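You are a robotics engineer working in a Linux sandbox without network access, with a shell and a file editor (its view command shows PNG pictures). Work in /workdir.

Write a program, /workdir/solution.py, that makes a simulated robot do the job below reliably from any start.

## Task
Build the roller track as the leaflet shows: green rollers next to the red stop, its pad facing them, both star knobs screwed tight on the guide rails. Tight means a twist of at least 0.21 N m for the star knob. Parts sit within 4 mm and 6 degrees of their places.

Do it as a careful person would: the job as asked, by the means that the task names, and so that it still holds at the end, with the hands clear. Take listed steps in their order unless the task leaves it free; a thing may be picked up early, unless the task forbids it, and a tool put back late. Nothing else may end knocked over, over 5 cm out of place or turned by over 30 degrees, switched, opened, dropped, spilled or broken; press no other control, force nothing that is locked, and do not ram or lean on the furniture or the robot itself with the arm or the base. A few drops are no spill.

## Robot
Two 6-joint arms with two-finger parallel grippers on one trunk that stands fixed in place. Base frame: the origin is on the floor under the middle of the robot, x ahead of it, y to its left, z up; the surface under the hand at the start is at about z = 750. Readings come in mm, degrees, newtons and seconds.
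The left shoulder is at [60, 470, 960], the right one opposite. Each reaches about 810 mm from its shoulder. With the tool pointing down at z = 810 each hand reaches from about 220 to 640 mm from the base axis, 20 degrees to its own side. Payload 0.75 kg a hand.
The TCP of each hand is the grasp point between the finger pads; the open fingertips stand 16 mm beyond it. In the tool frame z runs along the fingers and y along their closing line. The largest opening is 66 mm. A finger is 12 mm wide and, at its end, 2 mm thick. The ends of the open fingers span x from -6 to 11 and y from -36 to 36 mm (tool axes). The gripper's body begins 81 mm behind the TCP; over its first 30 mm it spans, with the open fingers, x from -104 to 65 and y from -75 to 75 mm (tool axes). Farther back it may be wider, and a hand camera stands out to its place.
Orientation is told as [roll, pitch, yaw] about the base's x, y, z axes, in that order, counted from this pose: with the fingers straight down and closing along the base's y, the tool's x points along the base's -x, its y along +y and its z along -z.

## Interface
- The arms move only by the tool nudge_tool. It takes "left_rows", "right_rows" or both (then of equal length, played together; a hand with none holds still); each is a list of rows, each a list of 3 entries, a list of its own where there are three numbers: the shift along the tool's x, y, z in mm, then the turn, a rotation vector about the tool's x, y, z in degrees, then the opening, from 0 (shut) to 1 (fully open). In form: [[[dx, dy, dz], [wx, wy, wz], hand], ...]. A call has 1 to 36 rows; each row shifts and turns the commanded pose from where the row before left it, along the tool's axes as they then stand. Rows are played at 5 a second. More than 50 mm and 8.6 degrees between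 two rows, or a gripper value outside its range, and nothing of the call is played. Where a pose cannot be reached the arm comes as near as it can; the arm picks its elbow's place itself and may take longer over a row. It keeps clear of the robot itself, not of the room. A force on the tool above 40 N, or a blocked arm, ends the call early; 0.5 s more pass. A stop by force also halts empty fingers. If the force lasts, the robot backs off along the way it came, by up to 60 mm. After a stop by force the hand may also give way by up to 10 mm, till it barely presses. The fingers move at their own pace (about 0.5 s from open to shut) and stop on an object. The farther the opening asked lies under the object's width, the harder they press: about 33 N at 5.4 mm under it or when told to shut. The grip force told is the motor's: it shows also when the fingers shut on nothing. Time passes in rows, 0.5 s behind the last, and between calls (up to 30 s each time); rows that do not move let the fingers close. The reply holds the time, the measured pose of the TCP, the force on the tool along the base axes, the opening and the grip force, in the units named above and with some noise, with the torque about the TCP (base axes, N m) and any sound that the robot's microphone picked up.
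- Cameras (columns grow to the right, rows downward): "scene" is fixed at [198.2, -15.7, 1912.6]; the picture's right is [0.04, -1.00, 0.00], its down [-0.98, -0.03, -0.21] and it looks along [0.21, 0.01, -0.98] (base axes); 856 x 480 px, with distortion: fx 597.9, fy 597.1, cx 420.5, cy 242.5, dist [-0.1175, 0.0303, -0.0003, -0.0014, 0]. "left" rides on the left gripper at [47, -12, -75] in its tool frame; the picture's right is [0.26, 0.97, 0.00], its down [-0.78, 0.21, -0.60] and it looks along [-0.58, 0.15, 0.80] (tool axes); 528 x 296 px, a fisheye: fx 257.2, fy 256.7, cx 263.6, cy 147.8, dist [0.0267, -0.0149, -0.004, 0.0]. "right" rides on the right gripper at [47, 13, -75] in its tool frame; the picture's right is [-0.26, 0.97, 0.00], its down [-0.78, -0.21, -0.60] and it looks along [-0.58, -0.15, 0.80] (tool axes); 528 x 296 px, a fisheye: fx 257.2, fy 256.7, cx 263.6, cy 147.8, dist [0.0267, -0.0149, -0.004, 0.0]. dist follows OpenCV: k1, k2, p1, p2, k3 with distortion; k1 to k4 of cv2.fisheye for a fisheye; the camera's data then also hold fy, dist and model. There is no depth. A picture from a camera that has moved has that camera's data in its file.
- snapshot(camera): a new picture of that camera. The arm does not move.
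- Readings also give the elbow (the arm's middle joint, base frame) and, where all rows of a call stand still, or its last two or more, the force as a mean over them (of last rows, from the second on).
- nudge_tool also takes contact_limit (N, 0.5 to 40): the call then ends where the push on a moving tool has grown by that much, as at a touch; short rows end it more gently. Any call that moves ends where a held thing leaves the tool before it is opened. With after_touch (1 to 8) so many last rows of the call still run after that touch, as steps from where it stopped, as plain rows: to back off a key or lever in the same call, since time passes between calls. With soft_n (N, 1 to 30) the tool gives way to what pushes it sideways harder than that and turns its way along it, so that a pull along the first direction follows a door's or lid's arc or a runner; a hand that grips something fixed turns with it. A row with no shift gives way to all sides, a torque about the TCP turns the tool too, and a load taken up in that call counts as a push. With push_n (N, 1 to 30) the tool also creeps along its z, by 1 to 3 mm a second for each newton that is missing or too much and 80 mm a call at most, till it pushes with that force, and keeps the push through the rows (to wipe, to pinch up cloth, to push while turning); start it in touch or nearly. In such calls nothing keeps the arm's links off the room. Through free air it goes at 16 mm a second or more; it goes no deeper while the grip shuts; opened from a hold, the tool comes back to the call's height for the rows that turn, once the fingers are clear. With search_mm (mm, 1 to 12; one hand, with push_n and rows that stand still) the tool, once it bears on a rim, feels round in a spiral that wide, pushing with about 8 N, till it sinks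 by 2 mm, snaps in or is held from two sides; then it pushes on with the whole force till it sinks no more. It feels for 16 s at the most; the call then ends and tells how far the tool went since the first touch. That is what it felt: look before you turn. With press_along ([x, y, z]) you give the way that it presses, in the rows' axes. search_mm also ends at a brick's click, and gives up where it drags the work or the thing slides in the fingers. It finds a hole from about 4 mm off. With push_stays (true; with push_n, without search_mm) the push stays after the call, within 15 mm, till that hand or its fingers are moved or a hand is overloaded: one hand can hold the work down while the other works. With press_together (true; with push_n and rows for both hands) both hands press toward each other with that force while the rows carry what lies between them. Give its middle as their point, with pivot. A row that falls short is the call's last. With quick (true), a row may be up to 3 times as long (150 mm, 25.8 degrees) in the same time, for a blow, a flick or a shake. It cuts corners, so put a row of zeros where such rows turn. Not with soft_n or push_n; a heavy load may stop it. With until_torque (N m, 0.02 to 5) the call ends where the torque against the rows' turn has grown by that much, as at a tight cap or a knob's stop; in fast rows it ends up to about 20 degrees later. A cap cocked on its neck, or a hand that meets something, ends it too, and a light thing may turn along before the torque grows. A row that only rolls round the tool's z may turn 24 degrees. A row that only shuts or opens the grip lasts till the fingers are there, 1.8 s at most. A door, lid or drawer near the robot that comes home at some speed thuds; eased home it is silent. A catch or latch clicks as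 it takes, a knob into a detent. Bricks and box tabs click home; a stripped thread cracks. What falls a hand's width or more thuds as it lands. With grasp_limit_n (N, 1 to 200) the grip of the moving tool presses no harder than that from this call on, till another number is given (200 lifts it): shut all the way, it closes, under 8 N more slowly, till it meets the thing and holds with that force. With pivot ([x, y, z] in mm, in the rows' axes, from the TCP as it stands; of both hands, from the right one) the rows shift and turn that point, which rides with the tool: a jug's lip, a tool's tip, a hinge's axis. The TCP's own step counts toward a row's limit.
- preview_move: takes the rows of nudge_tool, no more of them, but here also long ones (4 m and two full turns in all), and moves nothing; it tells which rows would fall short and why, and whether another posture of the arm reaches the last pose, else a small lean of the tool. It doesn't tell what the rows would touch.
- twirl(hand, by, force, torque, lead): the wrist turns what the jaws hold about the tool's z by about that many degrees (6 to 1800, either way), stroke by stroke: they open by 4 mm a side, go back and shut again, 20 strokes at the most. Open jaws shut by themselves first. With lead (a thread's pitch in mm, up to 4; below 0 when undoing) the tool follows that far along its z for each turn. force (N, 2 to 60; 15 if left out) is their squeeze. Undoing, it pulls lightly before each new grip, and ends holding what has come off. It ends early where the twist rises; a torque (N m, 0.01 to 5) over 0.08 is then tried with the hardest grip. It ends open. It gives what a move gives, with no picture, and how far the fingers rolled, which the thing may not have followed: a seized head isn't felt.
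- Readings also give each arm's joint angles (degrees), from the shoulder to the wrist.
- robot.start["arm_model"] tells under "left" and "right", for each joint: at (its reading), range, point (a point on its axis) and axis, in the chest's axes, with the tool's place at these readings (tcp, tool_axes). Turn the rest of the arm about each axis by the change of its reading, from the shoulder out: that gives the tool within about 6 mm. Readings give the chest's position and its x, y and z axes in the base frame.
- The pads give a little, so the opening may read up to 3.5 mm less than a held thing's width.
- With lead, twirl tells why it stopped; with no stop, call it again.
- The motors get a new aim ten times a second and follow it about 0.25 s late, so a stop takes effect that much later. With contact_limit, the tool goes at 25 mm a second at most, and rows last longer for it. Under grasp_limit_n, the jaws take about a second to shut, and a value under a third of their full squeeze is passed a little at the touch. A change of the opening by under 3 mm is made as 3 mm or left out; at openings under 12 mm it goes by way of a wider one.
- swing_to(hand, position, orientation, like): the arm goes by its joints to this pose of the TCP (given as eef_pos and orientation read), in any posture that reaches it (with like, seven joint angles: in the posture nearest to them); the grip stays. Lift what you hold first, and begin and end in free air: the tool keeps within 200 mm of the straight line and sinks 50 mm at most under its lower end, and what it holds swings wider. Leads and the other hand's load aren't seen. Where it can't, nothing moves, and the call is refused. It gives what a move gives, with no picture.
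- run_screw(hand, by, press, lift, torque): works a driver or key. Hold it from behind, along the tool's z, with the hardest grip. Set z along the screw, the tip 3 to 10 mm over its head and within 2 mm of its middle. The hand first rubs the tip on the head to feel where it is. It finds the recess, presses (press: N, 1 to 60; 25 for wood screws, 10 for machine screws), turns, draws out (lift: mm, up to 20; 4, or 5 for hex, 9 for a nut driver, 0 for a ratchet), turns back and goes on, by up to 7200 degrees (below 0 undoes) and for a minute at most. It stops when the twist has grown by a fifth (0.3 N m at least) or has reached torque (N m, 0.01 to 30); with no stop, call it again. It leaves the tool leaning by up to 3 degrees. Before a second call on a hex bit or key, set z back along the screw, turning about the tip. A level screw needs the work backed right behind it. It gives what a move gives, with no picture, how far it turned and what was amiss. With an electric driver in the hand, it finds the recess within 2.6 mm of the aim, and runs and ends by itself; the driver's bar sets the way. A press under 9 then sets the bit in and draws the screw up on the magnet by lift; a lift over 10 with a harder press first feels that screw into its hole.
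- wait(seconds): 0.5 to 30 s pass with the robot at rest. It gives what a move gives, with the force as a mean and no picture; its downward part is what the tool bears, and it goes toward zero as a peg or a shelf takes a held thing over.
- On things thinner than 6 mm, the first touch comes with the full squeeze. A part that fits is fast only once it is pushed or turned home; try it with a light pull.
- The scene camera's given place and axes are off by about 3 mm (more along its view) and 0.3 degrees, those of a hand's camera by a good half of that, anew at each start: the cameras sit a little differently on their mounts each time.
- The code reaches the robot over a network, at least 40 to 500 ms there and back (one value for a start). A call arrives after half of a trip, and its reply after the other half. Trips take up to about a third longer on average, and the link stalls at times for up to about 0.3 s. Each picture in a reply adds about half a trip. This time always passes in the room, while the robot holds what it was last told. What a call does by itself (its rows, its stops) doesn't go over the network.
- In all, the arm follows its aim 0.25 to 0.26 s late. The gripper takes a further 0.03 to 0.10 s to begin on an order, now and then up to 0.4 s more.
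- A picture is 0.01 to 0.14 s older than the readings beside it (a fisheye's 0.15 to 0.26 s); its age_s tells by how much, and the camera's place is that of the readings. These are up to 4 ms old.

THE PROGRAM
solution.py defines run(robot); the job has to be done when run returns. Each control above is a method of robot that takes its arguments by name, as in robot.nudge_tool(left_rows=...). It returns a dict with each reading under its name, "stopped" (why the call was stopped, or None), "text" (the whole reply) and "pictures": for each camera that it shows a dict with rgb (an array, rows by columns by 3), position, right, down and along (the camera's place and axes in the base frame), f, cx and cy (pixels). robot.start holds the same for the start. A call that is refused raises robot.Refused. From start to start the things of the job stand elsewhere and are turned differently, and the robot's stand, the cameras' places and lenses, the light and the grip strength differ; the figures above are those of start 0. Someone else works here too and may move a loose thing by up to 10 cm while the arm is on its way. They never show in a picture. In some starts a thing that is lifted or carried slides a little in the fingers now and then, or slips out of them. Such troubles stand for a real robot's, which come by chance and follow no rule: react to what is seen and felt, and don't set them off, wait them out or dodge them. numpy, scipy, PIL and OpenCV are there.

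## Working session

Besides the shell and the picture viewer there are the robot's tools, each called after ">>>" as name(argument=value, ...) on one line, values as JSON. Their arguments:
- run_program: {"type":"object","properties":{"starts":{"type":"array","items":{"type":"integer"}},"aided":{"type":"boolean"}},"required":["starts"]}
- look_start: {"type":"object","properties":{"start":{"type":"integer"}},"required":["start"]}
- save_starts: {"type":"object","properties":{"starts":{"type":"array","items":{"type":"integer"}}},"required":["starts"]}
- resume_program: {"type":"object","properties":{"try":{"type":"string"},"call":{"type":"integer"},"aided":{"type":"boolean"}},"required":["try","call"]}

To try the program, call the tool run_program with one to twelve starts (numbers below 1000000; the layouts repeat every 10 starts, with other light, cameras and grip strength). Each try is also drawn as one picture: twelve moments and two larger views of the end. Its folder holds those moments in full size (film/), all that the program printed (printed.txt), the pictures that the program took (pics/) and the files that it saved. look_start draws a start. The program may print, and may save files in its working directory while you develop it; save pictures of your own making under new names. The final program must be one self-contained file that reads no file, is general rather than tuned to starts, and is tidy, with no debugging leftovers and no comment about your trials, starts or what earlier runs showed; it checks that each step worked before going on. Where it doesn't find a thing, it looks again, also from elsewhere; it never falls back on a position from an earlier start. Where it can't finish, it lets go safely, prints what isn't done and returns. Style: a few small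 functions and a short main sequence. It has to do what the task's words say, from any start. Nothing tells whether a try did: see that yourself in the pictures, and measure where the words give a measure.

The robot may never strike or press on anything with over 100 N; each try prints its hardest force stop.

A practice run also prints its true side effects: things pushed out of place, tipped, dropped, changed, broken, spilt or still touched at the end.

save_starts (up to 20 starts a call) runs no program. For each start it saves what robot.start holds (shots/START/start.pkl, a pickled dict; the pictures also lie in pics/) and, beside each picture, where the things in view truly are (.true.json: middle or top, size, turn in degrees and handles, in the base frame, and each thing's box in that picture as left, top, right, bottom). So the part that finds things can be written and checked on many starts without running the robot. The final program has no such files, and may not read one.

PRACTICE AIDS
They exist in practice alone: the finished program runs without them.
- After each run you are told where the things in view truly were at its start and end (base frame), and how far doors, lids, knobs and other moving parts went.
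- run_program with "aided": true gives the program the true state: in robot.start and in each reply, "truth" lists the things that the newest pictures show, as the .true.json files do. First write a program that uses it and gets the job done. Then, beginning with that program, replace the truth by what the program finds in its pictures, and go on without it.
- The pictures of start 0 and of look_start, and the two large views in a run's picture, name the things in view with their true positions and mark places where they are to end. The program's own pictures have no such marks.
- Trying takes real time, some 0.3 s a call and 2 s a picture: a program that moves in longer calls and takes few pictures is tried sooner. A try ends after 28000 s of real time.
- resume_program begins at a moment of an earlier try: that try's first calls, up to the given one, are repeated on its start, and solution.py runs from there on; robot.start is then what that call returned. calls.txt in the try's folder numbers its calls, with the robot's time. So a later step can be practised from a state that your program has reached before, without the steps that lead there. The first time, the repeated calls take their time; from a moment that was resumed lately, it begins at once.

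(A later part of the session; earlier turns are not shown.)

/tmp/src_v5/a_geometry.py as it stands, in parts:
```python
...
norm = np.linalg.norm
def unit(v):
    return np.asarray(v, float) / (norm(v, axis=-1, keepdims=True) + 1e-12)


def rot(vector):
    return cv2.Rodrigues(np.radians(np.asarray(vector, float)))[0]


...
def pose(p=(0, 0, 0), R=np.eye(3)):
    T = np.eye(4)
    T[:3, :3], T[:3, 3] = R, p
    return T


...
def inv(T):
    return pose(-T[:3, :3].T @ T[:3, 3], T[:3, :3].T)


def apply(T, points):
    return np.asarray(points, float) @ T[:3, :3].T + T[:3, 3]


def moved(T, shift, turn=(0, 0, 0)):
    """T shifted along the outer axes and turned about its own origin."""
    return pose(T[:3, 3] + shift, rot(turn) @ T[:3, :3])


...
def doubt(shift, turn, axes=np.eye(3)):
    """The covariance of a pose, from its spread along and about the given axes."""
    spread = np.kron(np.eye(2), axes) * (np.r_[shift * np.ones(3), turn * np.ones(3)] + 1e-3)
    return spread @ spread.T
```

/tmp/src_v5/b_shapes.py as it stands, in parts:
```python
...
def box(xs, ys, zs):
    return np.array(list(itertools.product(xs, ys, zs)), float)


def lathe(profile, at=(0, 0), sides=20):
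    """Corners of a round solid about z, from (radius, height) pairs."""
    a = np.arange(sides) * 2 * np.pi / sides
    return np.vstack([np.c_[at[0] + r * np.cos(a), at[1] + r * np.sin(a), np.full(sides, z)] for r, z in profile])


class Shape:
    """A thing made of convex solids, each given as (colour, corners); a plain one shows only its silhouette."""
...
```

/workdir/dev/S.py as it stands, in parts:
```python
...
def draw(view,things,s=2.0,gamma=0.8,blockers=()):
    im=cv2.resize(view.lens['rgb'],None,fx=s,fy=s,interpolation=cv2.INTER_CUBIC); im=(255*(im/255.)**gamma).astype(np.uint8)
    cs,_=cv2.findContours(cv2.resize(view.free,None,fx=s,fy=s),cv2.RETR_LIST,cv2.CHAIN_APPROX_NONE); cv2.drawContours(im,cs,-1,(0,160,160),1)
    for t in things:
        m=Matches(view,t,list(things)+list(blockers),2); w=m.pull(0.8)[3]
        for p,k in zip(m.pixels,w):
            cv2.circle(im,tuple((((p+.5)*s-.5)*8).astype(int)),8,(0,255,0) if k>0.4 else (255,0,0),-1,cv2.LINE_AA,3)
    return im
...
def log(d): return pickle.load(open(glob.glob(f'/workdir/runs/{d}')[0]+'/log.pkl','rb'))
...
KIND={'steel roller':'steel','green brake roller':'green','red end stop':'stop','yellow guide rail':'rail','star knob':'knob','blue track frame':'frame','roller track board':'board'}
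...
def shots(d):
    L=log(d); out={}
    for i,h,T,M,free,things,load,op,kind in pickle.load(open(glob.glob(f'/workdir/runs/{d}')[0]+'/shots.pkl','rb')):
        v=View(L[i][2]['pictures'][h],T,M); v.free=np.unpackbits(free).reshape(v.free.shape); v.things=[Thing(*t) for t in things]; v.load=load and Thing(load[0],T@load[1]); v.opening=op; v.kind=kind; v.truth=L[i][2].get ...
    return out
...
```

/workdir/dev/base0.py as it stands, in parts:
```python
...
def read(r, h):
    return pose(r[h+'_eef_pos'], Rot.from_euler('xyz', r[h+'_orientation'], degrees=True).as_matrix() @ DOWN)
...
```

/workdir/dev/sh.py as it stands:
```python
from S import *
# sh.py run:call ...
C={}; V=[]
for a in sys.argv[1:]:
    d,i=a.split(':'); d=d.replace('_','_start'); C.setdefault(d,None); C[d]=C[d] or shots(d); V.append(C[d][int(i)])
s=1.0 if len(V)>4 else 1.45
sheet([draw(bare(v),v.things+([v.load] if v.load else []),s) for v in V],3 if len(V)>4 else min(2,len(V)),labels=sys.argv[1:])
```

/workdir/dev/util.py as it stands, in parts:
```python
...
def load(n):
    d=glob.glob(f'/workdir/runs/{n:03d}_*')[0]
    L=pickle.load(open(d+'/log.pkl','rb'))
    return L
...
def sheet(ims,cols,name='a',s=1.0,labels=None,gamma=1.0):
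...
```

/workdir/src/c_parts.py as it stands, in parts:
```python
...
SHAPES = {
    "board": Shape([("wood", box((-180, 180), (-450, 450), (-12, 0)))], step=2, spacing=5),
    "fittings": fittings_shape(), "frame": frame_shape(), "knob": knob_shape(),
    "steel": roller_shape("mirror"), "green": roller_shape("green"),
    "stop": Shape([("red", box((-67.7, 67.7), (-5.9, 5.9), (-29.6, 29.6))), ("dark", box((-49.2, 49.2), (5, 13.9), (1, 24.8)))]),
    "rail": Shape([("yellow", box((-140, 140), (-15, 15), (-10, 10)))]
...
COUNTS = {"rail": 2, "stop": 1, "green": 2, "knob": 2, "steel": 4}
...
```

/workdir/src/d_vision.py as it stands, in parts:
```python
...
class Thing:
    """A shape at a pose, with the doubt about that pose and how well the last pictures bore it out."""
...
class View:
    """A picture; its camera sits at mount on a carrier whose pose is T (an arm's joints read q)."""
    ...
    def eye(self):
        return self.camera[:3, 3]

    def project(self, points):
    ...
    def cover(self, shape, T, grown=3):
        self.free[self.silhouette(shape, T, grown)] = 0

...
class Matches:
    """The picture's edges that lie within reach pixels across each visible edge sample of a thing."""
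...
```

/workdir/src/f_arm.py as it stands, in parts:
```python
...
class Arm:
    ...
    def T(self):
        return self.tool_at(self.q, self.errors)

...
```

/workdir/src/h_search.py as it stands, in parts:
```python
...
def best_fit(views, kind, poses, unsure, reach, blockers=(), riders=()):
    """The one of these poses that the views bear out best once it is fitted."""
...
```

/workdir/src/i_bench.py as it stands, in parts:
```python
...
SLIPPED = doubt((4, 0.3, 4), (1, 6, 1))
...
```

```bash
cd /workdir/dev; ./nt 019_start71 336 380; python3 sh.py 019_71:353 019_71:364 019_71:375 019_71:361; ls ../runs/019_start71 ../runs/019_start71/film
```

```text
336 look stop [ 0.2 0.1 0.7 0.6 0.6 -0.1] 0.99 207 arm [ 0.1 0 -0.6]
336 placed [ 1.4 0.5 0.7 0.6 0.6 -0.2]
336 MARK 6
336 choose stop 3.34 1
336 leg left stop 20 [395 65 792.] [545 167 824.]
339 look stop [-0.7 -0.1 0.1 -0.5 1.4 0.1] 0.96 249 arm [0 0 -0.3]
341 look stop [ 0.3 1.2 -1.6 0.1 -2 0.1] 0.95 301 arm [ 0 -0.1 0.5]
345 at grasp [ 0.5 0.5 -0.9 0.1 0.3 -0.1]
346 closed 19.50 20
347 MARK 6
350 slip? [-1.9 0.3 0.2 0.6 -0.3 0.3] 0.55 0.55
350 load [-1.8 0.3 0.1 0.6 0 0.3] 0.55 317
350 look frame [ 0.4 -0.3 0 0 0 -0.7] 0.76 507 arm [0 -0.1 0.1]
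353 slip? [-0.3 0.1 0.2 0 -0.1 0 ] 0.55 0.55
353 load [-0.1 0.1 0 0 0.1 0 ] 0.55 319
353 look frame [-0.2 -0.1 0 0 0 0.2] 0.77 680 arm [ 0.1 0.1 0 ]
358 hover [ 0.8 1.8 -0.9 0 0.1 0 ]
359 down [-0.2 -2.3 13.5 -0.3 -0.7 0.3]
361 slip? [-0.5 0 -0.1 0.6 -0.2 -0.1] 0.55 0.55
361 load [-0.3 0 -0.2 0.5 0 -0.1] 0.55 319
361 look frame [ 1.1 0.4 0 0 0 0.2] 0.78 511 arm [-0.1 -0.1 0 ]
364 slip? [ 0.6 0 0.1 0 -0.6 0.1] 0.54 0.54
364 load [ 0.3 0 0.1 0 -0.2 0 ] 0.54 321
364 look frame [-0.5 -0.5 0 0 0 0 ] 0.76 679 arm [0.2 0.2 0.3]
369 hover [ 1.2 0.8 0.8 0.1 -0.1 0.4]
370 down [-1.4 -0.6 -1.9 0 0.1 0.3]
375 look stop [-0.9 -0.7 2.2 -1.1 -3.8 -0.9] 0.49 278 arm [ 0 0.1 -0.2]
375 placed [-1.2 -0.3 2.1 -1.1 -3.8 -0.9]
375 MARK 7
375 slide [545.4 -10.3] [ 438.8 -120 ] [np.float64(89.00300501674788), np.float64(-121.5)]
378 look frame [-1.1 0.6 0 0 0 0 ] 0.68 749 arm [ 0.1 -0.1 0 ]
380 look frame [-0.2 -0.1 0 0 -0.1 0 ] 0.69 727 arm [ 0.1 0 0.1]
../runs/019_start71:
calls.txt
film
film.png
log.pkl
marks.pkl
notes.txt
pics
printed.txt
shots.pkl
solution.py

../runs/019_start71/film:
00_0s.png
01_39s.png
02_83s.png
03_178s.png
04_246s.png
05_327s.png
06_443s.png
07_623s.png
08_810s.png
09_1006s.png
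10_1179s.png
11_1328s.png
```

View /workdir/v/a.png

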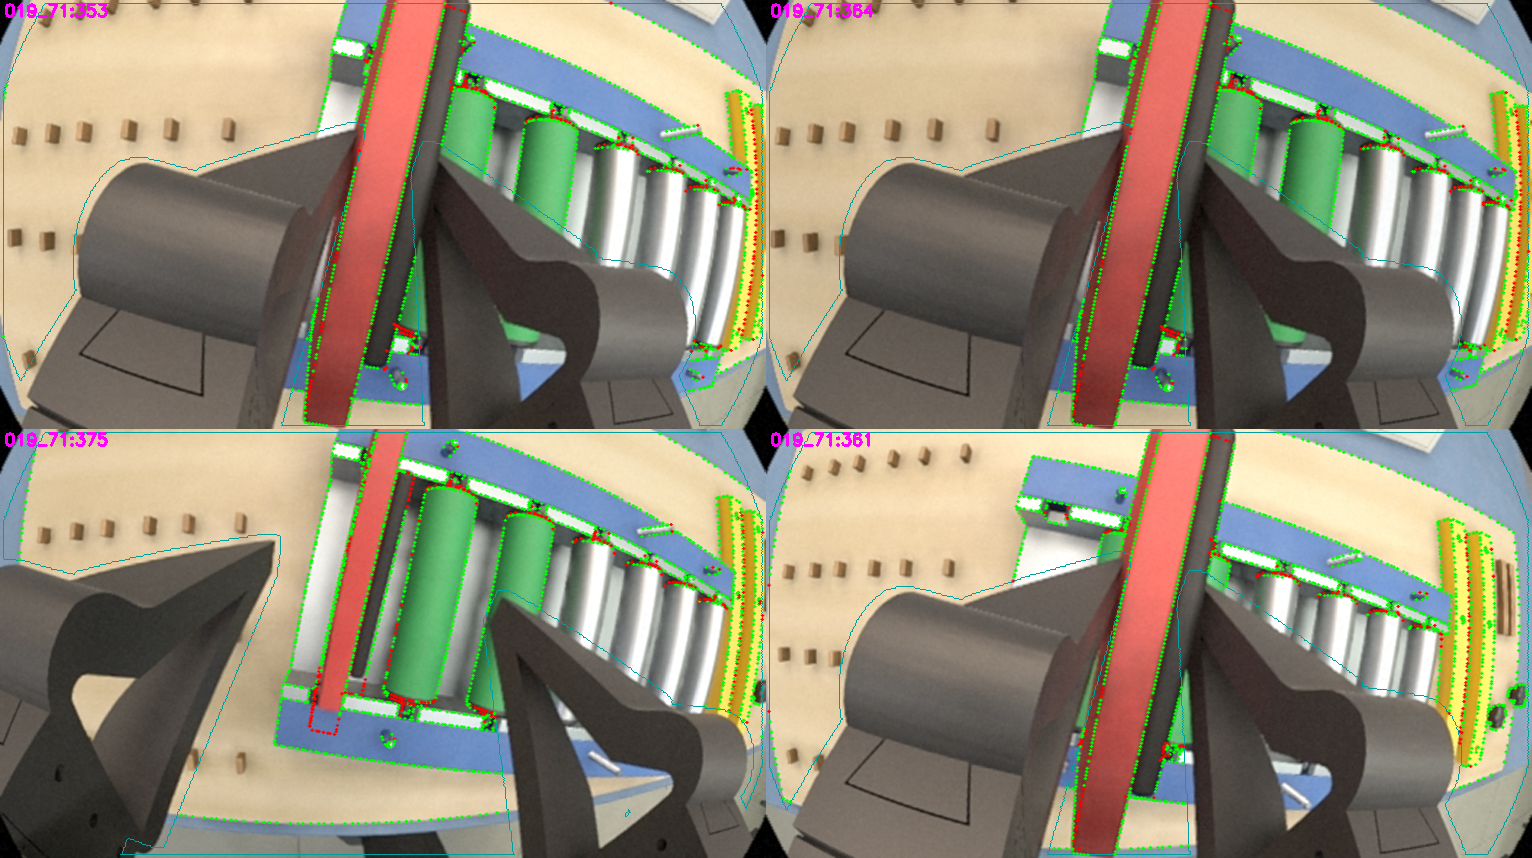

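```bash
cd /workdir/dev; cat > t12.py <<'E'
import os,re
for f in sorted(glob.glob('/workdir/runs/01[89]_*')+glob.glob('/workdir/runs/020_*'))[K::2]:
    d=f.split('/')[-1]
    if not os.path.exists(f+'/log.pkl'): continue
    L=log(d); N=open(f+'/notes.txt').read().split('\n'); kind=None; out=[]
    def rel(i,kind):
        r=L[i][2]; ts=[t for t in r.get('truth',[]) if KIND.get(t['name'])==kind]; fr=[t for t in r.get('truth',[]) if 'frame' in t['name']]
        if not ts or not fr: return None
        h='left' if 'left_rows' in L[i][1] else 'right'
        s=min(ts,key=lambda t:norm(np.subtract(t['centre'],r[h+'_eef_pos']))); return rot(-fr[0]['yaw']*Z)@np.subtract(s['centre'],fr[0]['centre']),s.get('tilt')
    for l in N:
        w=l.split()
        if len(w)<2: continue
        if w[1]=='leg': kind=w[3]
        if kind in('steel','green','stop'):
            if w[1]=='hover': hv=rel(int(w[0]),kind)
            if w[1]=='down':
                dn=rel(int(w[0]),kind); z=float(re.findall(r'-?\d+\.?\d*',l.split('[')[1])[2])
                if hv and dn: out.append(f"{kind[:3]} {hv[0][1]:.0f}>{dn[0][1]:.0f}"+(f" FAIL({z:.0f})" if z>=8 else ''))
            if w[1]=='look' and w[2]==kind: sup=l.split(']')[1].split()[0]
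            if w[1]=='placed' and out and '/' not in out[-1]: out[-1]+='/'+sup
    print(d[:3],d[9:],'; '.join(out),flush=True)
E
./two t12.py
```

```text
Traceback (most recent call last):
  File "<stdin>", line 2, in <module>
NameError: name 'glob' is not defined. Did you forget to import 'glob'?
Traceback (most recent call last):
  File "<stdin>", line 2, in <module>
NameError: name 'glob' is not defined. Did you forget to import 'glob'?
```

```bash
cd /workdir/dev; cat two; sed -i '1i from S import *' t12.py; ./two t12.py | sed 's/ste /s/g; s/gre /g/g'
```

```text
#!/bin/bash
cd /workdir/dev; export OMP_NUM_THREADS=1 OPENBLAS_NUM_THREADS=1; (K=0 timeout 560 python3 - < $1 & K=1 timeout 560 python3 - < $1; wait)Traceback (most recent call last):
  File "<stdin>", line 3, in <module>
NameError: name 'K' is not defined
Traceback (most recent call last):
  File "<stdin>", line 3, in <module>
NameError: name 'K' is not defined
```

```bash
cd /workdir/dev; sed -i '2a K=int(os.environ["K"])' t12.py; ./two t12.py | sed 's/ste /s/g; s/gre /g/g'
```

```text
018 61 s-3>-1/0.55; s-0>-0/0.45; s-3>-1 FAIL(10); s-6>-1/0.52; s-4>-2/0.51; g-5>-3 FAIL(8); g-6>-2/0.76; g-4>-1/0.73; sto -1>-1/0.87
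018 63 s-4>-2/0.48; s-3>-2/0.52; s-5>-1/0.57; s-7>-2/0.56; g-5>-1/0.72; g-5>-2 FAIL(8); g-3>-1 FAIL(10); g-5>-2/0.73; sto -3>-6/0.36; sto -2>-8/0.27; sto -2>1/0.86
018 60 s2>2/0.78; s-2>2 FAIL(8); s0>1 FAIL(11); s4>1/0.47; s4>1/0.52; s3>2/0.50; g5>2/0.79; g6>2/0.78; sto 4>1/0.70
018 65 s-0>1/0.74; s5>2/0.46; s3>1/0.44; s1>1/0.65; g5>1 FAIL(9); g3>2/0.77; g4>2 FAIL(10); g4>2/0.76; sto -1>-2/0.65
018 62 s-4>1/0.56; s-3>-1/0.50; s-1>1/0.49; s1>-1/0.46; g1>-2/0.76; g6>-0/0.75; sto -0>0 FAIL(13); sto -2>-1/0.78
018 67 s-2>-0/0.67; s3>1 FAIL(9); s3>1/0.46; s3>1/0.54; s3>2/0.48; s-1>-1/0.53; g3>-0/0.80; g5>2 FAIL(9); g5>1/0.78; sto -0>-2/0.82
018 69 s-4>-2/0.60; s-3>-2/0.56; s-5>-1/0.57; s-4>-1/0.51; g-4>-1/0.71; g-4>-1 FAIL(8); g-4>-1/0.75; sto -1>-1/0.90
018 64 s4>2/0.56; s1>1/0.64; s4>2/0.51; s4>2/0.45; g4>1 FAIL(8); g3>1/0.75; g4>1/0.77; sto 3>1/0.60
018 66 s4>2/0.50; s1>1/0.64; s-3>-1/0.53; s2>1/0.49; g3>2/0.78; g5>1/0.74; sto 1>2/0.74
019 71 s-0>-0/0.53; s-3>-1/0.47; s-4>-1/0.58; s-3>-2 FAIL(8); s-3>-1/0.59; g-4>-2 FAIL(10); g-6>-1/0.76; g-5>-2/0.73; sto -4>-3 FAIL(14); sto -4>-5/0.49
018 68 s-5>-2/0.56; s-5>-1/0.58; s-3>-2/0.50; s-4>-1/0.49; g-4>-2/0.76; g-0>-0/0.75; sto -1>1/0.87
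019 73 s-2>-1/0.50; s-4>-1/0.52; s-5>-1/0.61; s-4>-2/0.54; g-4>-2 FAIL(8); g-4>-1 FAIL(13); g-4>-2/0.73; g-5>-1 FAIL(9); g-3>-0 FAIL(12); g-3>-2 FAIL(8); g-4>-2/0.76; sto -1>-0/0.93
019 70 s-0>1/0.62; s0>1 FAIL(12); s-1>1/0.49; s4>1/0.45; s3>1/0.54; g2>-0/0.79; g5>2/0.77; sto 4>2/0.66
019 75 s1>2/0.69; s4>2/0.42; s-3>-1/0.50; s5>2/0.52; g4>2 FAIL(8); g4>2/0.72; g4>1 FAIL(14); g5>2/0.77; sto 1>-2/0.80
019 74 s4>2/0.56; s4>2/0.47; s5>2/0.44
019 77 s-4>-0/0.61; s0>1/0.70; s4>1/0.44; s0>-1/0.46; g6>1/0.78; g7>1/0.76; sto 3>2/0.82
019 76 s-3>-1/0.65; s1>1/0.74; s-4>-1/0.65; s0>0/0.50; g5>2/0.76; g4>2 FAIL(9); g2>2 FAIL(15); g4>2/0.76; sto 4>2/0.86
019 79 s-2>-1/0.62; s-4>-1/0.53; s-4>-1/0.53; s-3>-2/0.57; g-3>-2 FAIL(9); g-3>-1/0.73; g-4>-1/0.76; sto 0>-1/0.98
019 78 s-4>-2/0.68; s-4>-2/0.58; s-3>-2/0.64; s-4>-2/0.61; g-5>-2/0.74; g-0>-0/0.79; sto -4>-1/0.79
019 87 s-3>1/0.67; s3>1/0.48; s0>-1/0.46; s2>1/0.54; g4>2/0.79; g6>2 FAIL(14)/0.91; g5>2/0.74; sto 4>2/0.84
020 80 s1>1/0.76; s0>2/0.49; s4>1/0.46; s4>1/0.40; g5>2/0.78; g5>2/0.75; sto 3>1/0.65
019 84 s3>2 FAIL(10); s4>2/0.58; s4>2/0.51; s5>2/0.46; s-1>3/0.66; g2>1/0.75; g2>1 FAIL(9); g4>1/0.77; sto 2>1/0.94
020 82 s-3>-1/0.63; s-4>-1/0.55; s-4>-2/0.57; s2>-1/0.57; g1>-1/0.75; g1>-1 FAIL(8); g0>-1/0.77; sto 2>1/0.77
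020 104 s5>2/0.56; s2>2/0.48; s2>2/0.52; s3>3/0.62; g3>1/0.79; g5>-0/0.77; sto 2>1/0.93
020 85 s3>2/0.61; s4>2/0.53; s-3>0/0.49; s1>1/0.50; g5>2/0.75; g4>2 FAIL(8); g4>2/0.77; sto 2>2/0.93
020 81 s0>-0/0.50; s-2>-1/0.49; s-4>-1/0.56; s-4>-2 FAIL(12); s-4>-2 FAIL(8); s-4>-2 FAIL(8); s-4>-2/0.58; g-5>-2 FAIL(8); g-6>-2 FAIL(8); g-6>-2/0.73; g-5>-2/0.75; sto -2>-2/0.85
020 88 s-5>-2/0.62; s-3>-1 FAIL(9); s-3>-1/0.55; s-3>-2 FAIL(9); s-3>-2 FAIL(9); s-2>-2 FAIL(8); s-3>-1/0.47; s-3>-2/0.53; g-2>-2 FAIL(14); g-5>-2/0.75; g-0>1/0.75; sto -3>-0/0.94
020 83 s-4>-1/0.48; s-5>-1/0.52; s-6>-2/0.59; s-6>-1/0.48; g-5>-1 FAIL(13); g-5>-2 FAIL(9); g-6>-2/0.75; g-5>-2/0.71; sto -4>-0/0.95
020 92 s-3>-0/0.55; s-2>0/0.50; s-3>-1/0.60; s1>-1/0.53; g5>1/0.31; g1>-1/0.77; sto -2>-2/0.77
020 86 s-4>-1/0.62; s1>1/0.70; s-3>-2/0.60; s1>1/0.51; g6>1/0.77; g4>-0/0.66; sto 3>1/0.90
020 97 s-4>-0/0.71; s5>1/0.48; s3>0/0.53; s2>-1/0.62; g4>2 FAIL(9); g5>2/0.78; g4>2/0.77; sto 3>5/0.46; sto 3>-0/0.92
020 89 s-3>-2/0.58; s-3>-1/0.59; s-2>-2/0.53; s-5>-1/0.54; g-4>-1/0.77; g-4>-1/0.75; sto -4>1/0.73
020 94 s3>2 FAIL(8); s4>1/0.59; s3>2/0.50; s5>2/0.47; s-1>-0/0.55; g3>1/0.77; g3>1/0.73; sto 1>-1/0.92
```

```bash
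cd /workdir/dev; cat > t13.py <<'E'
from S import *
import os
K=int(os.environ["K"]); R=[]
for f in sorted(glob.glob('/workdir/runs/01[89]_*')+glob.glob('/workdir/runs/020_*'))[K::2]:
    d=f.split('/')[-1]
    if not os.path.exists(f+'/log.pkl'): continue
    S=shots(d); ks=sorted(S)
    for i,j in zip(ks,ks[1:]):
        v=S[i]
        if v.load and v.truth and v.kind=='frame' and (not S[j].load or j-i>3):
            F=next(t for t in v.things if t.kind=='frame'); tf=[t for t in v.truth if KIND.get(t['name'])=='frame']; tp=[t for t in v.truth if KIND.get(t['name'])==v.load.kind]
            if not tf or not tp: continue
            tp=min(tp,key=lambda t:norm(t['centre']-v.load.T[:3,3])); c=apply(v.load.T,4*Y*(v.load.kind=='stop'))
            e=(c-F.T[:3,3]-41*Z)-np.subtract(tp['centre'],tf[0]['centre'])
            ax=unit(np.cross(v.T[:3,1],-Z)); ay=np.cross(-Z,ax)
            if norm(e)<25: R.append((d,i,v.load.kind,np.array([e@ax,e@ay,e[2]]),np.degrees(np.arcsin(v.T[:3,2]@ax)),v.load.support))
pickle.dump(R,open(f'/tmp/e{K}.pkl','wb'))
E
./two t13.py; ./py <<'E'
R=pickle.load(open('/tmp/e0.pkl','rb'))+pickle.load(open('/tmp/e1.pkl','rb'))
for k in COUNTS:
    E=np.array([r[3] for r in R if r[2]==k]); print(k,len(E),E.mean(0),E.std(0),abs(E).max(0))
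for r in sorted(R,key=lambda r:r[4]):
    if r[2]=='stop': print(r[0],r[1],r[3].round(1),round(r[4]))
E
```

```text
rail 116 [-0.08 -0.08  0.11] [0.71 1.   0.67] [1.79 2.45 2.47]
stop 37 [-1.2   0.1  -1.31] [1.67 0.78 2.  ] [4.77 3.84 5.92]
green 94 [-2.05  0.07 -0.04] [0.6  0.49 0.5 ] [3.5  1.22 1.86]
knob 65 [0.05 0.03 0.13] [0.81 0.71 0.7 ] [1.9  1.83 1.63]
steel 148 [-1.27  0.16  0.45] [0.94 0.61 0.98] [3.7  1.95 4.55]
018_start62 225 [ 0.7 -0.2  1.5] -35
020_start92 225 [-2.4 -0.1  1.1] -35
020_start82 221 [0.7 0.  1.7] -35
018_start62 236 [-1.6  0.6  0.2] -30
019_start87 247 [ 2.3 -0.2  1.8] -9
020_start97 207 [ 0.8 -0.5  2.2] -8
019_start77 202 [ 2.8 -0.6  2.3] -7
018_start67 245 [-1.1 -0.7 -1.8] -4
020_start85 205 [ 2.3 -0.3  2. ] 8
019_start75 217 [-0.1  0.8 -0.8] 9
018_start65 229 [-2.7 -0.5 -1.7] 10
018_start60 199 [-1.6  0.2 -2.8] 19
020_start80 212 [-3.  -0.4 -3. ] 20
018_start68 222 [-0.7 -0.8  1.4] 20
020_start86 194 [-1.9  0.9 -2.9] 21
020_start89 216 [-2.1  0.  -2.9] 21
019_start70 243 [-3.8 -0.1 -2.9] 21
019_start84 383 [-2.   0.5 -2.1] 21
018_start66 196 [0.3 0.6 0.8] 21
018_start64 631 [-4.8  3.8 -5.9] 21
020_start97 230 [-0.7  0.  -3. ] 22
020_start94 278 [-2.6  0.  -2.5] 23
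019_start76 212 [-2.3  0.  -2.4] 23
020_start88 270 [-0.9 -0.4 -2.1] 23
020_start104 301 [-2.2  0.3 -2.2] 23
019_start78 207 [-1.2  0.  -2.3] 24
018_start69 219 [-3.3 -0.1 -2.6] 25
019_start79 216 [-0.4 -0.1  0.7] 25
018_start61 371 [ 0.2 -0.7 -0.6] 35
018_start63 337 [-2.1 -0.1 -2.9] 36
019_start71 364 [-2.5  0.7 -3.2] 36
020_start81 334 [-1.8  0.2 -2. ] 36
019_start71 353 [-1.9  1.  -3.3] 36
020_start83 274 [-2.2  0.8 -2.6] 37
018_start63 305 [-2.1 -0.7 -3.3] 37
018_start63 367 [-1.  -0.1 -0.8] 37
019_start73 384 [ 0.5 -0.3 -1.6] 38
```

```bash
cd /workdir/dev; cat > t14.py <<'E'
from S import *
import os
K=int(os.environ["K"]); R=pickle.load(open(f'/tmp/e{K}.pkl','rb')); out=[]; cur=None
for d,i,kind,e,lean,sup in R:
    if kind not in('stop','green','steel'): continue
    if d!=cur: S=shots(d); cur=d
    v=S[i]; ax=unit(np.cross(v.T[:3,1],-Z)); ay=np.cross(-Z,ax); E=e[0]*ax+e[1]*ay+e[2]*Z
    out.append(dict(d=d,i=i,kind=kind,lens=v.lens,T=v.T,mount=v.mount,opening=v.opening,believed=v.load.T,true=moved(v.load.T,-E),axes=np.array([ax,ay,Z]),lean=lean))
pickle.dump(out,open(f'/tmp/loads{K}.pkl','wb'))
E
./two t14.py; ./py <<'E'
D=pickle.load(open('/tmp/loads0.pkl','rb'))+pickle.load(open('/tmp/loads1.pkl','rb'))
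def vw(o):
    u=View(o['lens'],o['T'],o['mount'])
    for k,s in(('finger+',1),('finger-',-1)): u.cover(SHAPES[k],o['T']@pose(s*o['opening']/2*Y))
    return u
ims=[];lab=[]
for o in D:
    if (o['d'],o['i']) in [('020_start80',212),('020_start85',205),('019_start77',202),('018_start69',219)]:
        im=draw(vw(o),[Thing('stop',o['true'])],3.2); ims.append(im[:,560:1300]); lab.append(o['d'])
sheet(ims,2,labels=lab)
E
```

```text
(no output)
```

View /workdir/v/a.png

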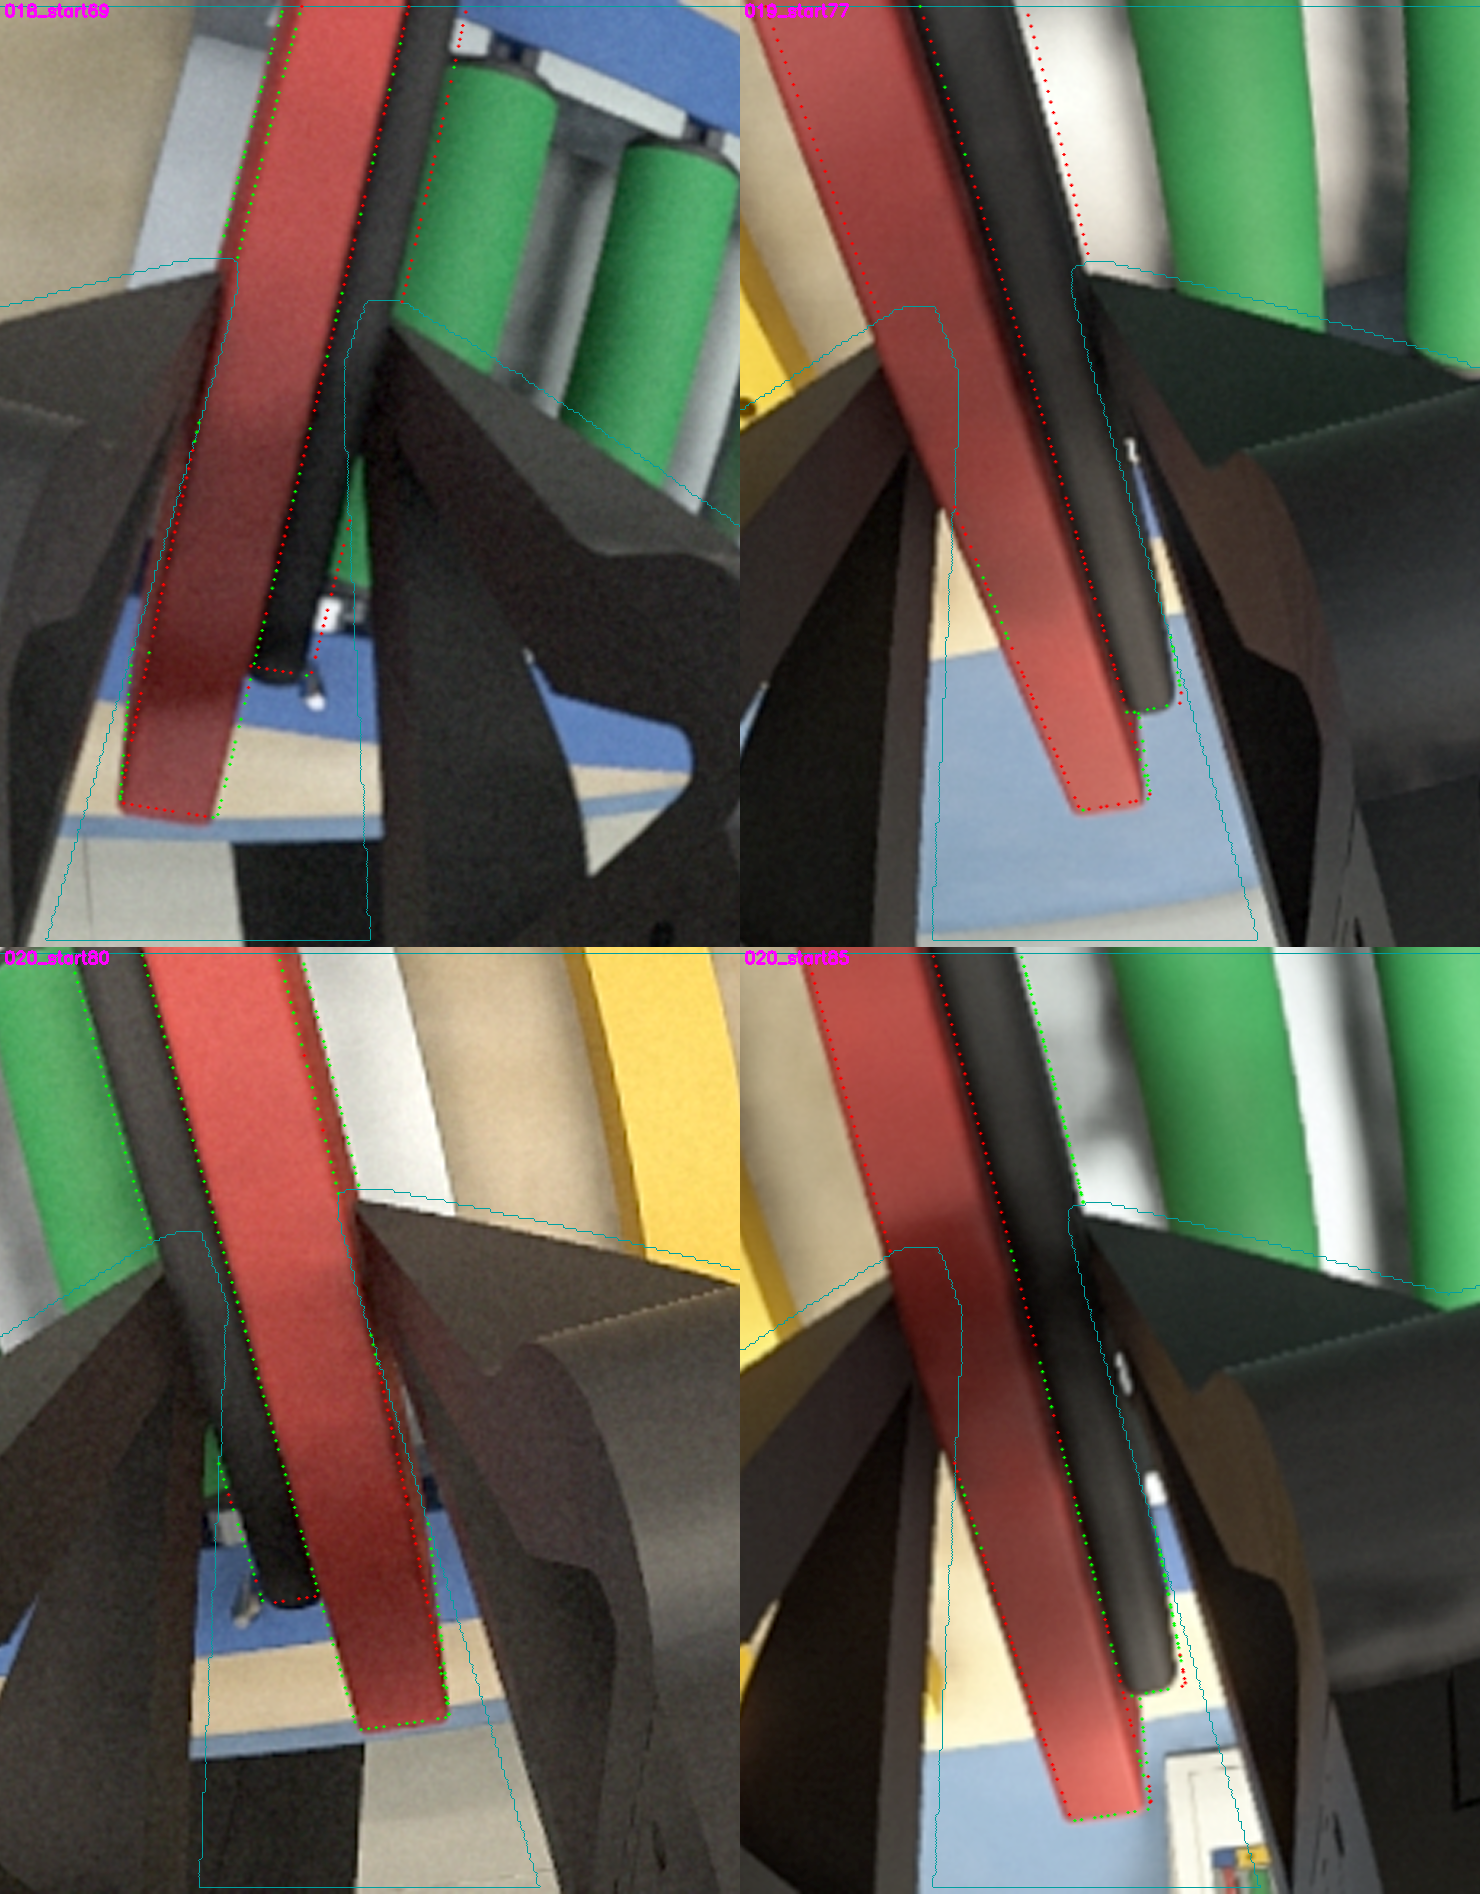

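```bash
cd /workdir/dev; cat > t15.py <<'E'
from S import *
import os
K=int(os.environ["K"])
D=pickle.load(open('/tmp/loads0.pkl','rb'))+pickle.load(open('/tmp/loads1.pkl','rb'))
def vw(o):
    u=View(o['lens'],np.eye(4),o['mount'],doubt(1,.3)*0+doubt(0,0))
    for k,s in(('finger+',1),('finger-',-1)): u.cover(SHAPES[k],pose(s*o['opening']/2*Y))
    return u
def rounded(xs,ys,zs,r):
    ball=lathe([(r*np.cos(a),r*np.sin(a)) for a in np.radians(range(-90,91,30))],sides=12)
    P=(box(*((a+r,b-r) for a,b in(xs,ys,zs)))[:,None]+ball).reshape(-1,3); P=np.unique(P.round(6),axis=0); return P[ConvexHull(P).vertices]
def test(kind,lab):
    E=[];Sp=[];side=[]
    for o in [o for o in D if o['kind']==kind][:60]:
        if o['i']==631: continue
        v=vw(o); T=inv(o['T'])@o['believed']
        for _ in range(2): p=best_fit([v],kind,[T],SLIPPED,16); T=p.T
        E.append(o['axes']@(o['T']@T-o['true'])[:3,3]); Sp.append(p.support); side.append(apply(inv(T),v.eye)[1]>4)
    E=np.array(E); side=np.array(side); print(lab,'mean',E.mean(0),'sd',E.std(0),'sides',E[side,0].mean().round(1),E[~side,0].mean().round(1),'sup %.2f %.2f'%(np.mean(Sp),np.min(Sp)),flush=True)
if __name__=='__main__':
  if K==0: test('stop','old')
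  for r1,r2,top in list(itertools.product((0.6,1,1.5),(1,2,3),(25,)))[K::2]:
    SHAPES['stop']=Shape([('red',rounded((-68,68),(-6,6),(-30,30),r1)),('dark',rounded((-50,50),(3,14),(1,top),r2))]); test('stop',(r1,r2,top))
E
./two t15.py
```

```text
old mean [-1.16 -0.01 -1.2 ] sd [1.59 0.48 1.9 ] sides -0.0 -1.7 sup 0.76 0.47
(0.6, 2, 25) mean [-0.62 -0.    0.68] sd [1.24 0.55 0.96] sides -1.5 -0.2 sup 0.97 0.86
(0.6, 1, 25) mean [-0.62 -0.01 -0.47] sd [1.1  0.49 0.79] sides -0.7 -0.6 sup 0.97 0.86
(1, 1, 25) mean [-0.48 -0.01 -0.61] sd [1.19 0.46 0.89] sides 0.3 -0.8 sup 0.95 0.73
(0.6, 3, 25) mean [-0.59  0.01  1.85] sd [1.65 0.64 1.63] sides -2.4 0.2 sup 0.95 0.85
(1, 3, 25) mean [-0.48  0.01  1.75] sd [1.37 0.6  1.36] sides -1.7 0.1 sup 0.95 0.85
(1, 2, 25) mean [-0.47  0.    0.57] sd [1.11 0.52 0.78] sides -0.9 -0.3 sup 0.97 0.85
(1.5, 2, 25) mean [-0.29  0.    0.48] sd [1.09 0.49 0.68] sides 0.1 -0.4 sup 0.97 0.86
(1.5, 1, 25) mean [-0.33 -0.01 -0.63] sd [1.37 0.44 1.15] sides 1.0 -0.9 sup 0.95 0.84
(1.5, 3, 25) mean [-0.36  0.01  1.69] sd [1.18 0.56 1.02] sides -1.1 -0.1 sup 0.96 0.86
```

```bash
cd /workdir/dev; K=0 ./py <<'E'
from t15 import *
ims=[]
for kind in('green','steel'):
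  for o in [o for o in D if o['kind']==kind][::14][:6]:
    v=vw(o); T=inv(o['T'])@o['true']; s=8
    ends=apply(T,[(60,0,0),(-60,0,0)]); e=ends[ends[:,0].argmin()]; c=(v.project(e-12*Z)*s).astype(int)
    im=cv2.resize(v.lens['rgb'],None,fx=s,fy=s,interpolation=cv2.INTER_CUBIC); m=Matches(v,Thing(kind,T),[],2)
    for p in m.pixels: cv2.circle(im,tuple(((p+.5)*s-.5).astype(int)),2,(255,0,0),-1)
    im=np.pad(im,((160,300),(250,250),(0,0))); ims.append(im[c[1]:c[1]+320,c[0]:c[0]+500].copy())
sheet([i for i in ims if i.shape[0]==320],3)
E
```

```text
(no output)
```

View /workdir/v/a.png

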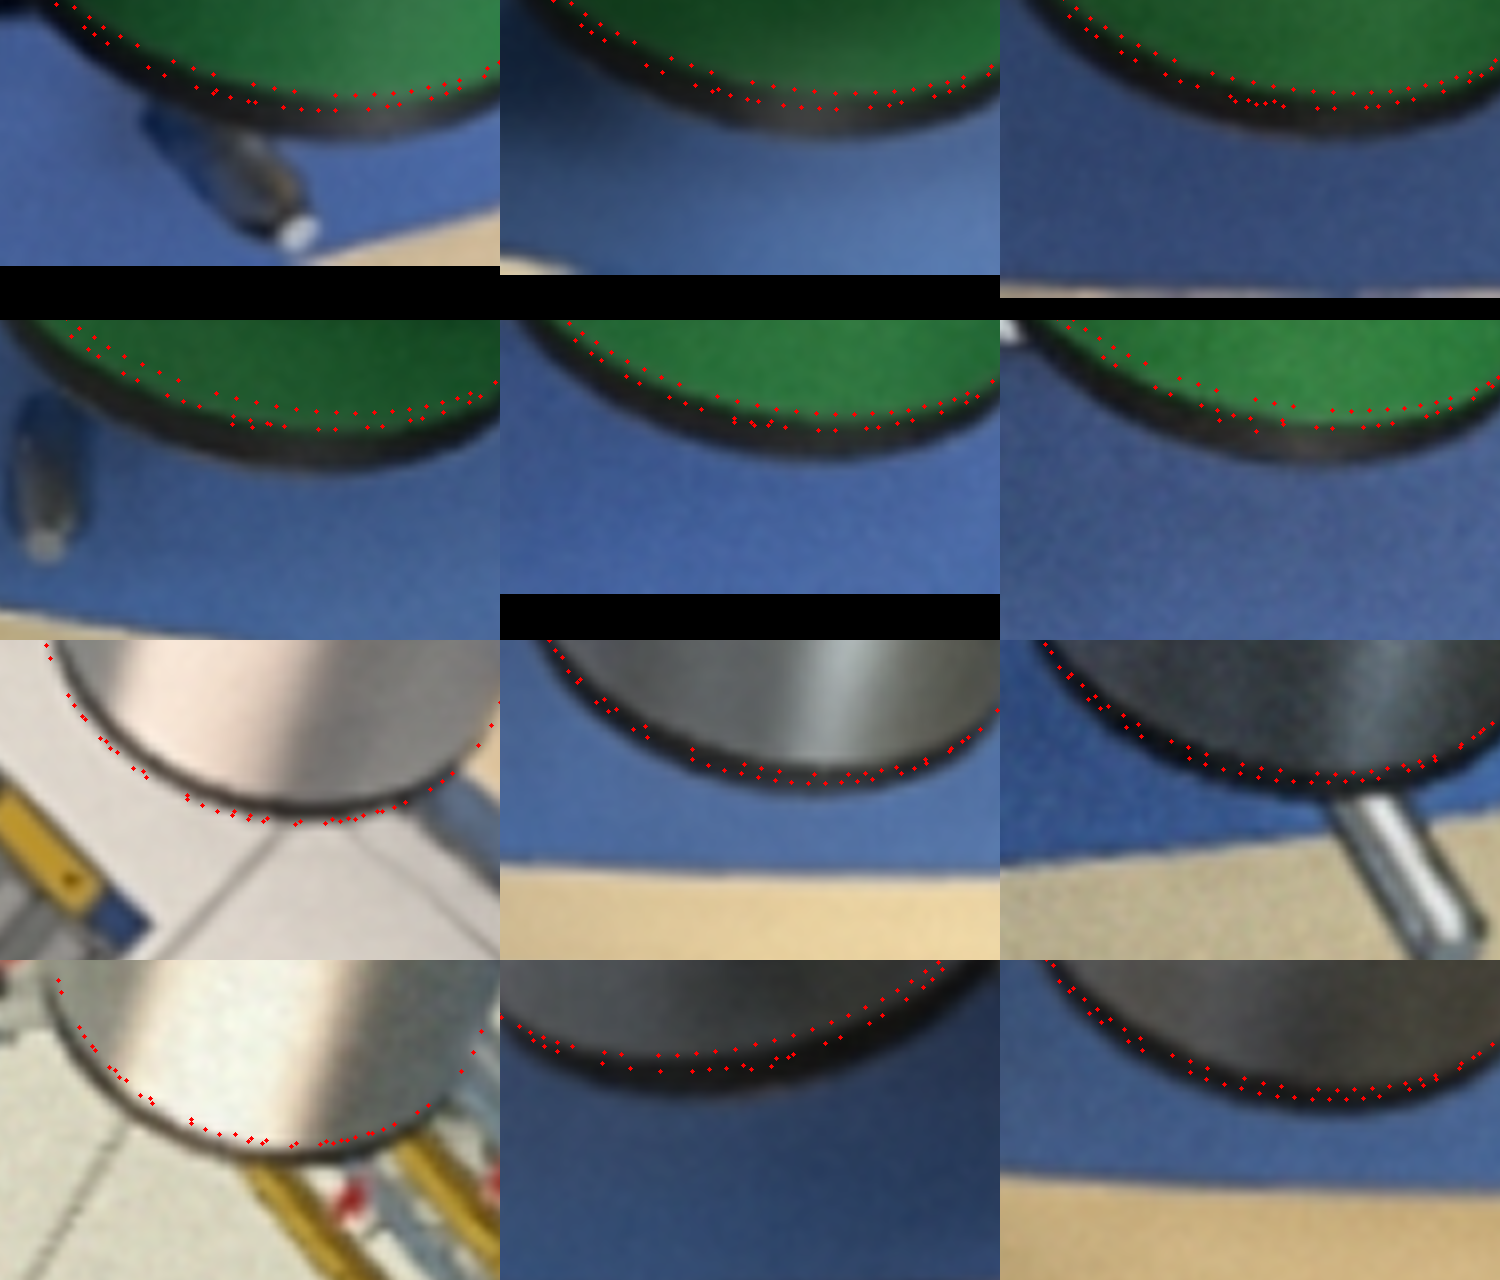

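```bash
cd /workdir/dev; cat > t16.py <<'E'
from t15 import *
def rs(colour,e,R,c):
    solids = [(colour, lathe([(15, -e), (15, e)], sides=32)), ("steel", lathe([(2.3, -68), (2.3, 68)], sides=12))]
    solids += [("dark", lathe([(R, e * s), (R, c * s)], sides=32)) for s in (1, -1)]
    return Shape([(c, corners[:, [2, 0, 1]]) for c, corners in solids])
kind=('green','steel')[K]
test(kind,kind+' old')
for e,R,c in itertools.product((57.3,57.8),(15,15.15),(59.6,60.1)):
    SHAPES[kind]=rs(('green','mirror')[K],e,R,c); test(kind,(kind,e,R,c))
E
./two t16.py
```

```text
steel old mean [-1.5   0.04  0.41] sd [1.06 0.7  1.03] sides -1.4 -1.6 sup 0.75 0.15
green old mean [-2.11  0.1  -0.09] sd [0.66 0.46 0.46] sides -2.0 -2.2 sup 0.87 0.66
('steel', 57.3, 15, 59.6) mean [ 0.65 -0.04  0.61] sd [1.35 0.74 1.18] sides 0.6 0.7 sup 0.76 0.14
('green', 57.3, 15, 59.6) mean [0.13 0.06 0.16] sd [0.58 0.45 0.46] sides 0.2 0.0 sup 0.89 0.65
('steel', 57.3, 15, 60.1) mean [ 0.52 -0.02  0.55] sd [1.32 0.73 1.22] sides 0.4 0.6 sup 0.76 0.14
('green', 57.3, 15, 60.1) mean [0.13 0.06 0.14] sd [0.59 0.45 0.46] sides 0.2 0.0 sup 0.88 0.63
('steel', 57.3, 15.15, 59.6) mean [0.54 0.   0.45] sd [1.15 0.7  1.05] sides 0.5 0.6 sup 0.76 0.15
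('green', 57.3, 15.15, 59.6) mean [0.08 0.06 0.11] sd [0.55 0.45 0.46] sides 0.2 -0.0 sup 0.89 0.63
('steel', 57.3, 15.15, 60.1) mean [ 0.44 -0.02  0.44] sd [1.23 0.71 1.14] sides 0.4 0.5 sup 0.75 0.17
('green', 57.3, 15.15, 60.1) mean [0.08 0.07 0.07] sd [0.52 0.45 0.45] sides 0.2 -0.0 sup 0.88 0.62
('steel', 57.8, 15, 59.6) mean [ 0.99 -0.06  0.7 ] sd [1.4  0.75 1.22] sides 1.0 0.9 sup 0.75 0.16
('green', 57.8, 15, 59.6) mean [0.44 0.05 0.22] sd [0.72 0.46 0.46] sides 0.5 0.4 sup 0.88 0.65
('steel', 57.8, 15, 60.1) mean [ 1.08 -0.03  0.56] sd [1.32 0.71 1.08] sides 1.1 1.1 sup 0.75 0.16
('green', 57.8, 15, 60.1) mean [0.52 0.05 0.2 ] sd [0.67 0.45 0.47] sides 0.6 0.5 sup 0.89 0.65
('steel', 57.8, 15.15, 59.6) mean [ 0.87 -0.06  0.59] sd [1.35 0.74 1.2 ] sides 0.9 0.8 sup 0.75 0.17
('green', 57.8, 15.15, 59.6) mean [0.38 0.06 0.16] sd [0.7  0.46 0.46] sides 0.4 0.3 sup 0.88 0.65
('steel', 57.8, 15.15, 60.1) mean [ 0.98 -0.02  0.47] sd [1.32 0.69 1.02] sides 0.9 1.0 sup 0.75 0.14
('green', 57.8, 15.15, 60.1) mean [0.52 0.06 0.15] sd [0.56 0.45 0.46] sides 0.6 0.5 sup 0.89 0.64
```

```bash
cd /workdir/dev; rm -rf /tmp/src_v6; cp -r ../src /tmp/src_v6; cat ed.py; diff <(cat ../src/b_shapes.py | grep -c rounded) <(echo 0); cat t10.py | head -40; cat t11.py | head -40; ls /tmp/*.pkl | head -50
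```

```text
import glob
def sub(a,b,f=None,n=1):
    hits=[p for p in sorted(glob.glob('/workdir/src/*.py')) if a in open(p).read() and (f is None or '/src/'+f in p)]
    assert len(hits)==1,(a[:70],hits); s=open(hits[0]).read(); assert n==0 or s.count(a)==n,(a[:70],s.count(a)); open(hits[0],'w').write(s.replace(a,b))
def fn(name,new,f=None):
    "replace a whole def (function or method)"
    import re
    hits=[(p,m) for p in sorted(glob.glob('/workdir/src/*.py')) if f is None or '/src/'+f in p for m in re.finditer(r'^( *)def '+name+r'\(.*\n(?:(?:\1 +.*)?\n)*',open(p).read(),re.M)]
    assert len(hits)==1,(name,hits); p,m=hits[0]; s=open(p).read(); old=m.group(0); tail=old[len(old.rstrip('\n')):]
    open(p,'w').write(s[:m.start()]+(new.strip('\n')+tail if new.strip() else '')+s[m.end():])
import sys; B=sys.argv[1:]; sys.argv=sys.argv[:1]
exec(open('/workdir/dev/t8.py').read())
import os
def cached(s):
    f=f'/tmp/sv_{s}.pkl'
    if not os.path.exists(f):
        b,V,L=first(s)
        for k in ('rail','stop','green','knob'): b.find(k,V)
        T=[t for n,k,r in L[:28] for t in r.get('truth',[])]; fr=[t for t in T if 'frame' in t['name']][0]; W=b.frame.T@inv(pose(fr['centre']-41*Z,rot(fr['yaw']*Z)))
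        T=list({(t['name'],round(t['centre'][0]/8),round(t['centre'][1]/8)):dict(t,centre=apply(W,t['centre'])) for t in T}.values())
        b.robot=b.left.robot=b.right.robot=None; pickle.dump((b,V,T),open(f,'wb'))
    return pickle.load(open(f,'rb'))
for s in B: cached(s.split('/')[-1])
import sys; sys.argv=['x']; exec(open('/workdir/dev/t10.py').read())
RUNS=sorted(f[8:-4] for f in glob.glob('/tmp/sv_*.pkl'))
def ranks(s,kind='steel'):
    b,V,T=cached(s); b.parts=[p for p in b.parts if p.kind!=kind]
    room=Room([b.board,b.frame]); ground=room.heights
    allowed=(abs(MAP_POINTS-b.board.T[:2,3]-(40,0))<(245,640)).all(2)&~(room.about>BOARD_TOP+4)
    hits=sightings(V,kind,pose(RESTS[kind][0][1]*Z),ground,allowed)
    leads=[P for P in distinct(hits,40) if b.vacant(kind,P)]
    out=[]
    for t in T:
        if KIND.get(t['name'])==kind:
            k=[i for i,P in enumerate(leads) if norm(P[:2,3]-t['centre'][:2])<22]; out.append(k[0] if k else 99)
    return sorted(out),len(leads)
/tmp/e0.pkl
/tmp/e1.pkl
/tmp/loads0.pkl
/tmp/loads1.pkl
/tmp/log.pkl
/tmp/set20.pkl
/tmp/set21.pkl
/tmp/set22.pkl
/tmp/set23.pkl
/tmp/set24.pkl
/tmp/set25.pkl
/tmp/set26.pkl
/tmp/set27.pkl
/tmp/set28.pkl
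/tmp/set29.pkl
/tmp/st20.pkl
/tmp/st21.pkl
/tmp/st22.pkl
/tmp/st23.pkl
/tmp/st24.pkl
/tmp/st25.pkl
/tmp/st26.pkl
/tmp/st27.pkl
/tmp/st28.pkl
/tmp/st29.pkl
/tmp/sv_008_start20.pkl
/tmp/sv_008_start21.pkl
/tmp/sv_008_start22.pkl
/tmp/sv_008_start23.pkl
/tmp/sv_008_start24.pkl
/tmp/sv_008_start25.pkl
/tmp/sv_008_start26.pkl
/tmp/sv_008_start27.pkl
/tmp/sv_008_start28.pkl
/tmp/sv_008_start29.pkl
/tmp/sv_017_start30.pkl
/tmp/sv_017_start31.pkl
/tmp/sv_017_start32.pkl
/tmp/sv_017_start33.pkl
/tmp/sv_017_start34.pkl
/tmp/sv_017_start36.pkl
/tmp/sv_017_start37.pkl
/tmp/sv_017_start38.pkl
/tmp/sv_017_start39.pkl
/tmp/sv_017_start55.pkl
/tmp/sv_018_start60.pkl
/tmp/sv_018_start61.pkl
/tmp/sv_018_start62.pkl
/tmp/sv_018_start63.pkl
/tmp/sv_018_start64.pkl
```

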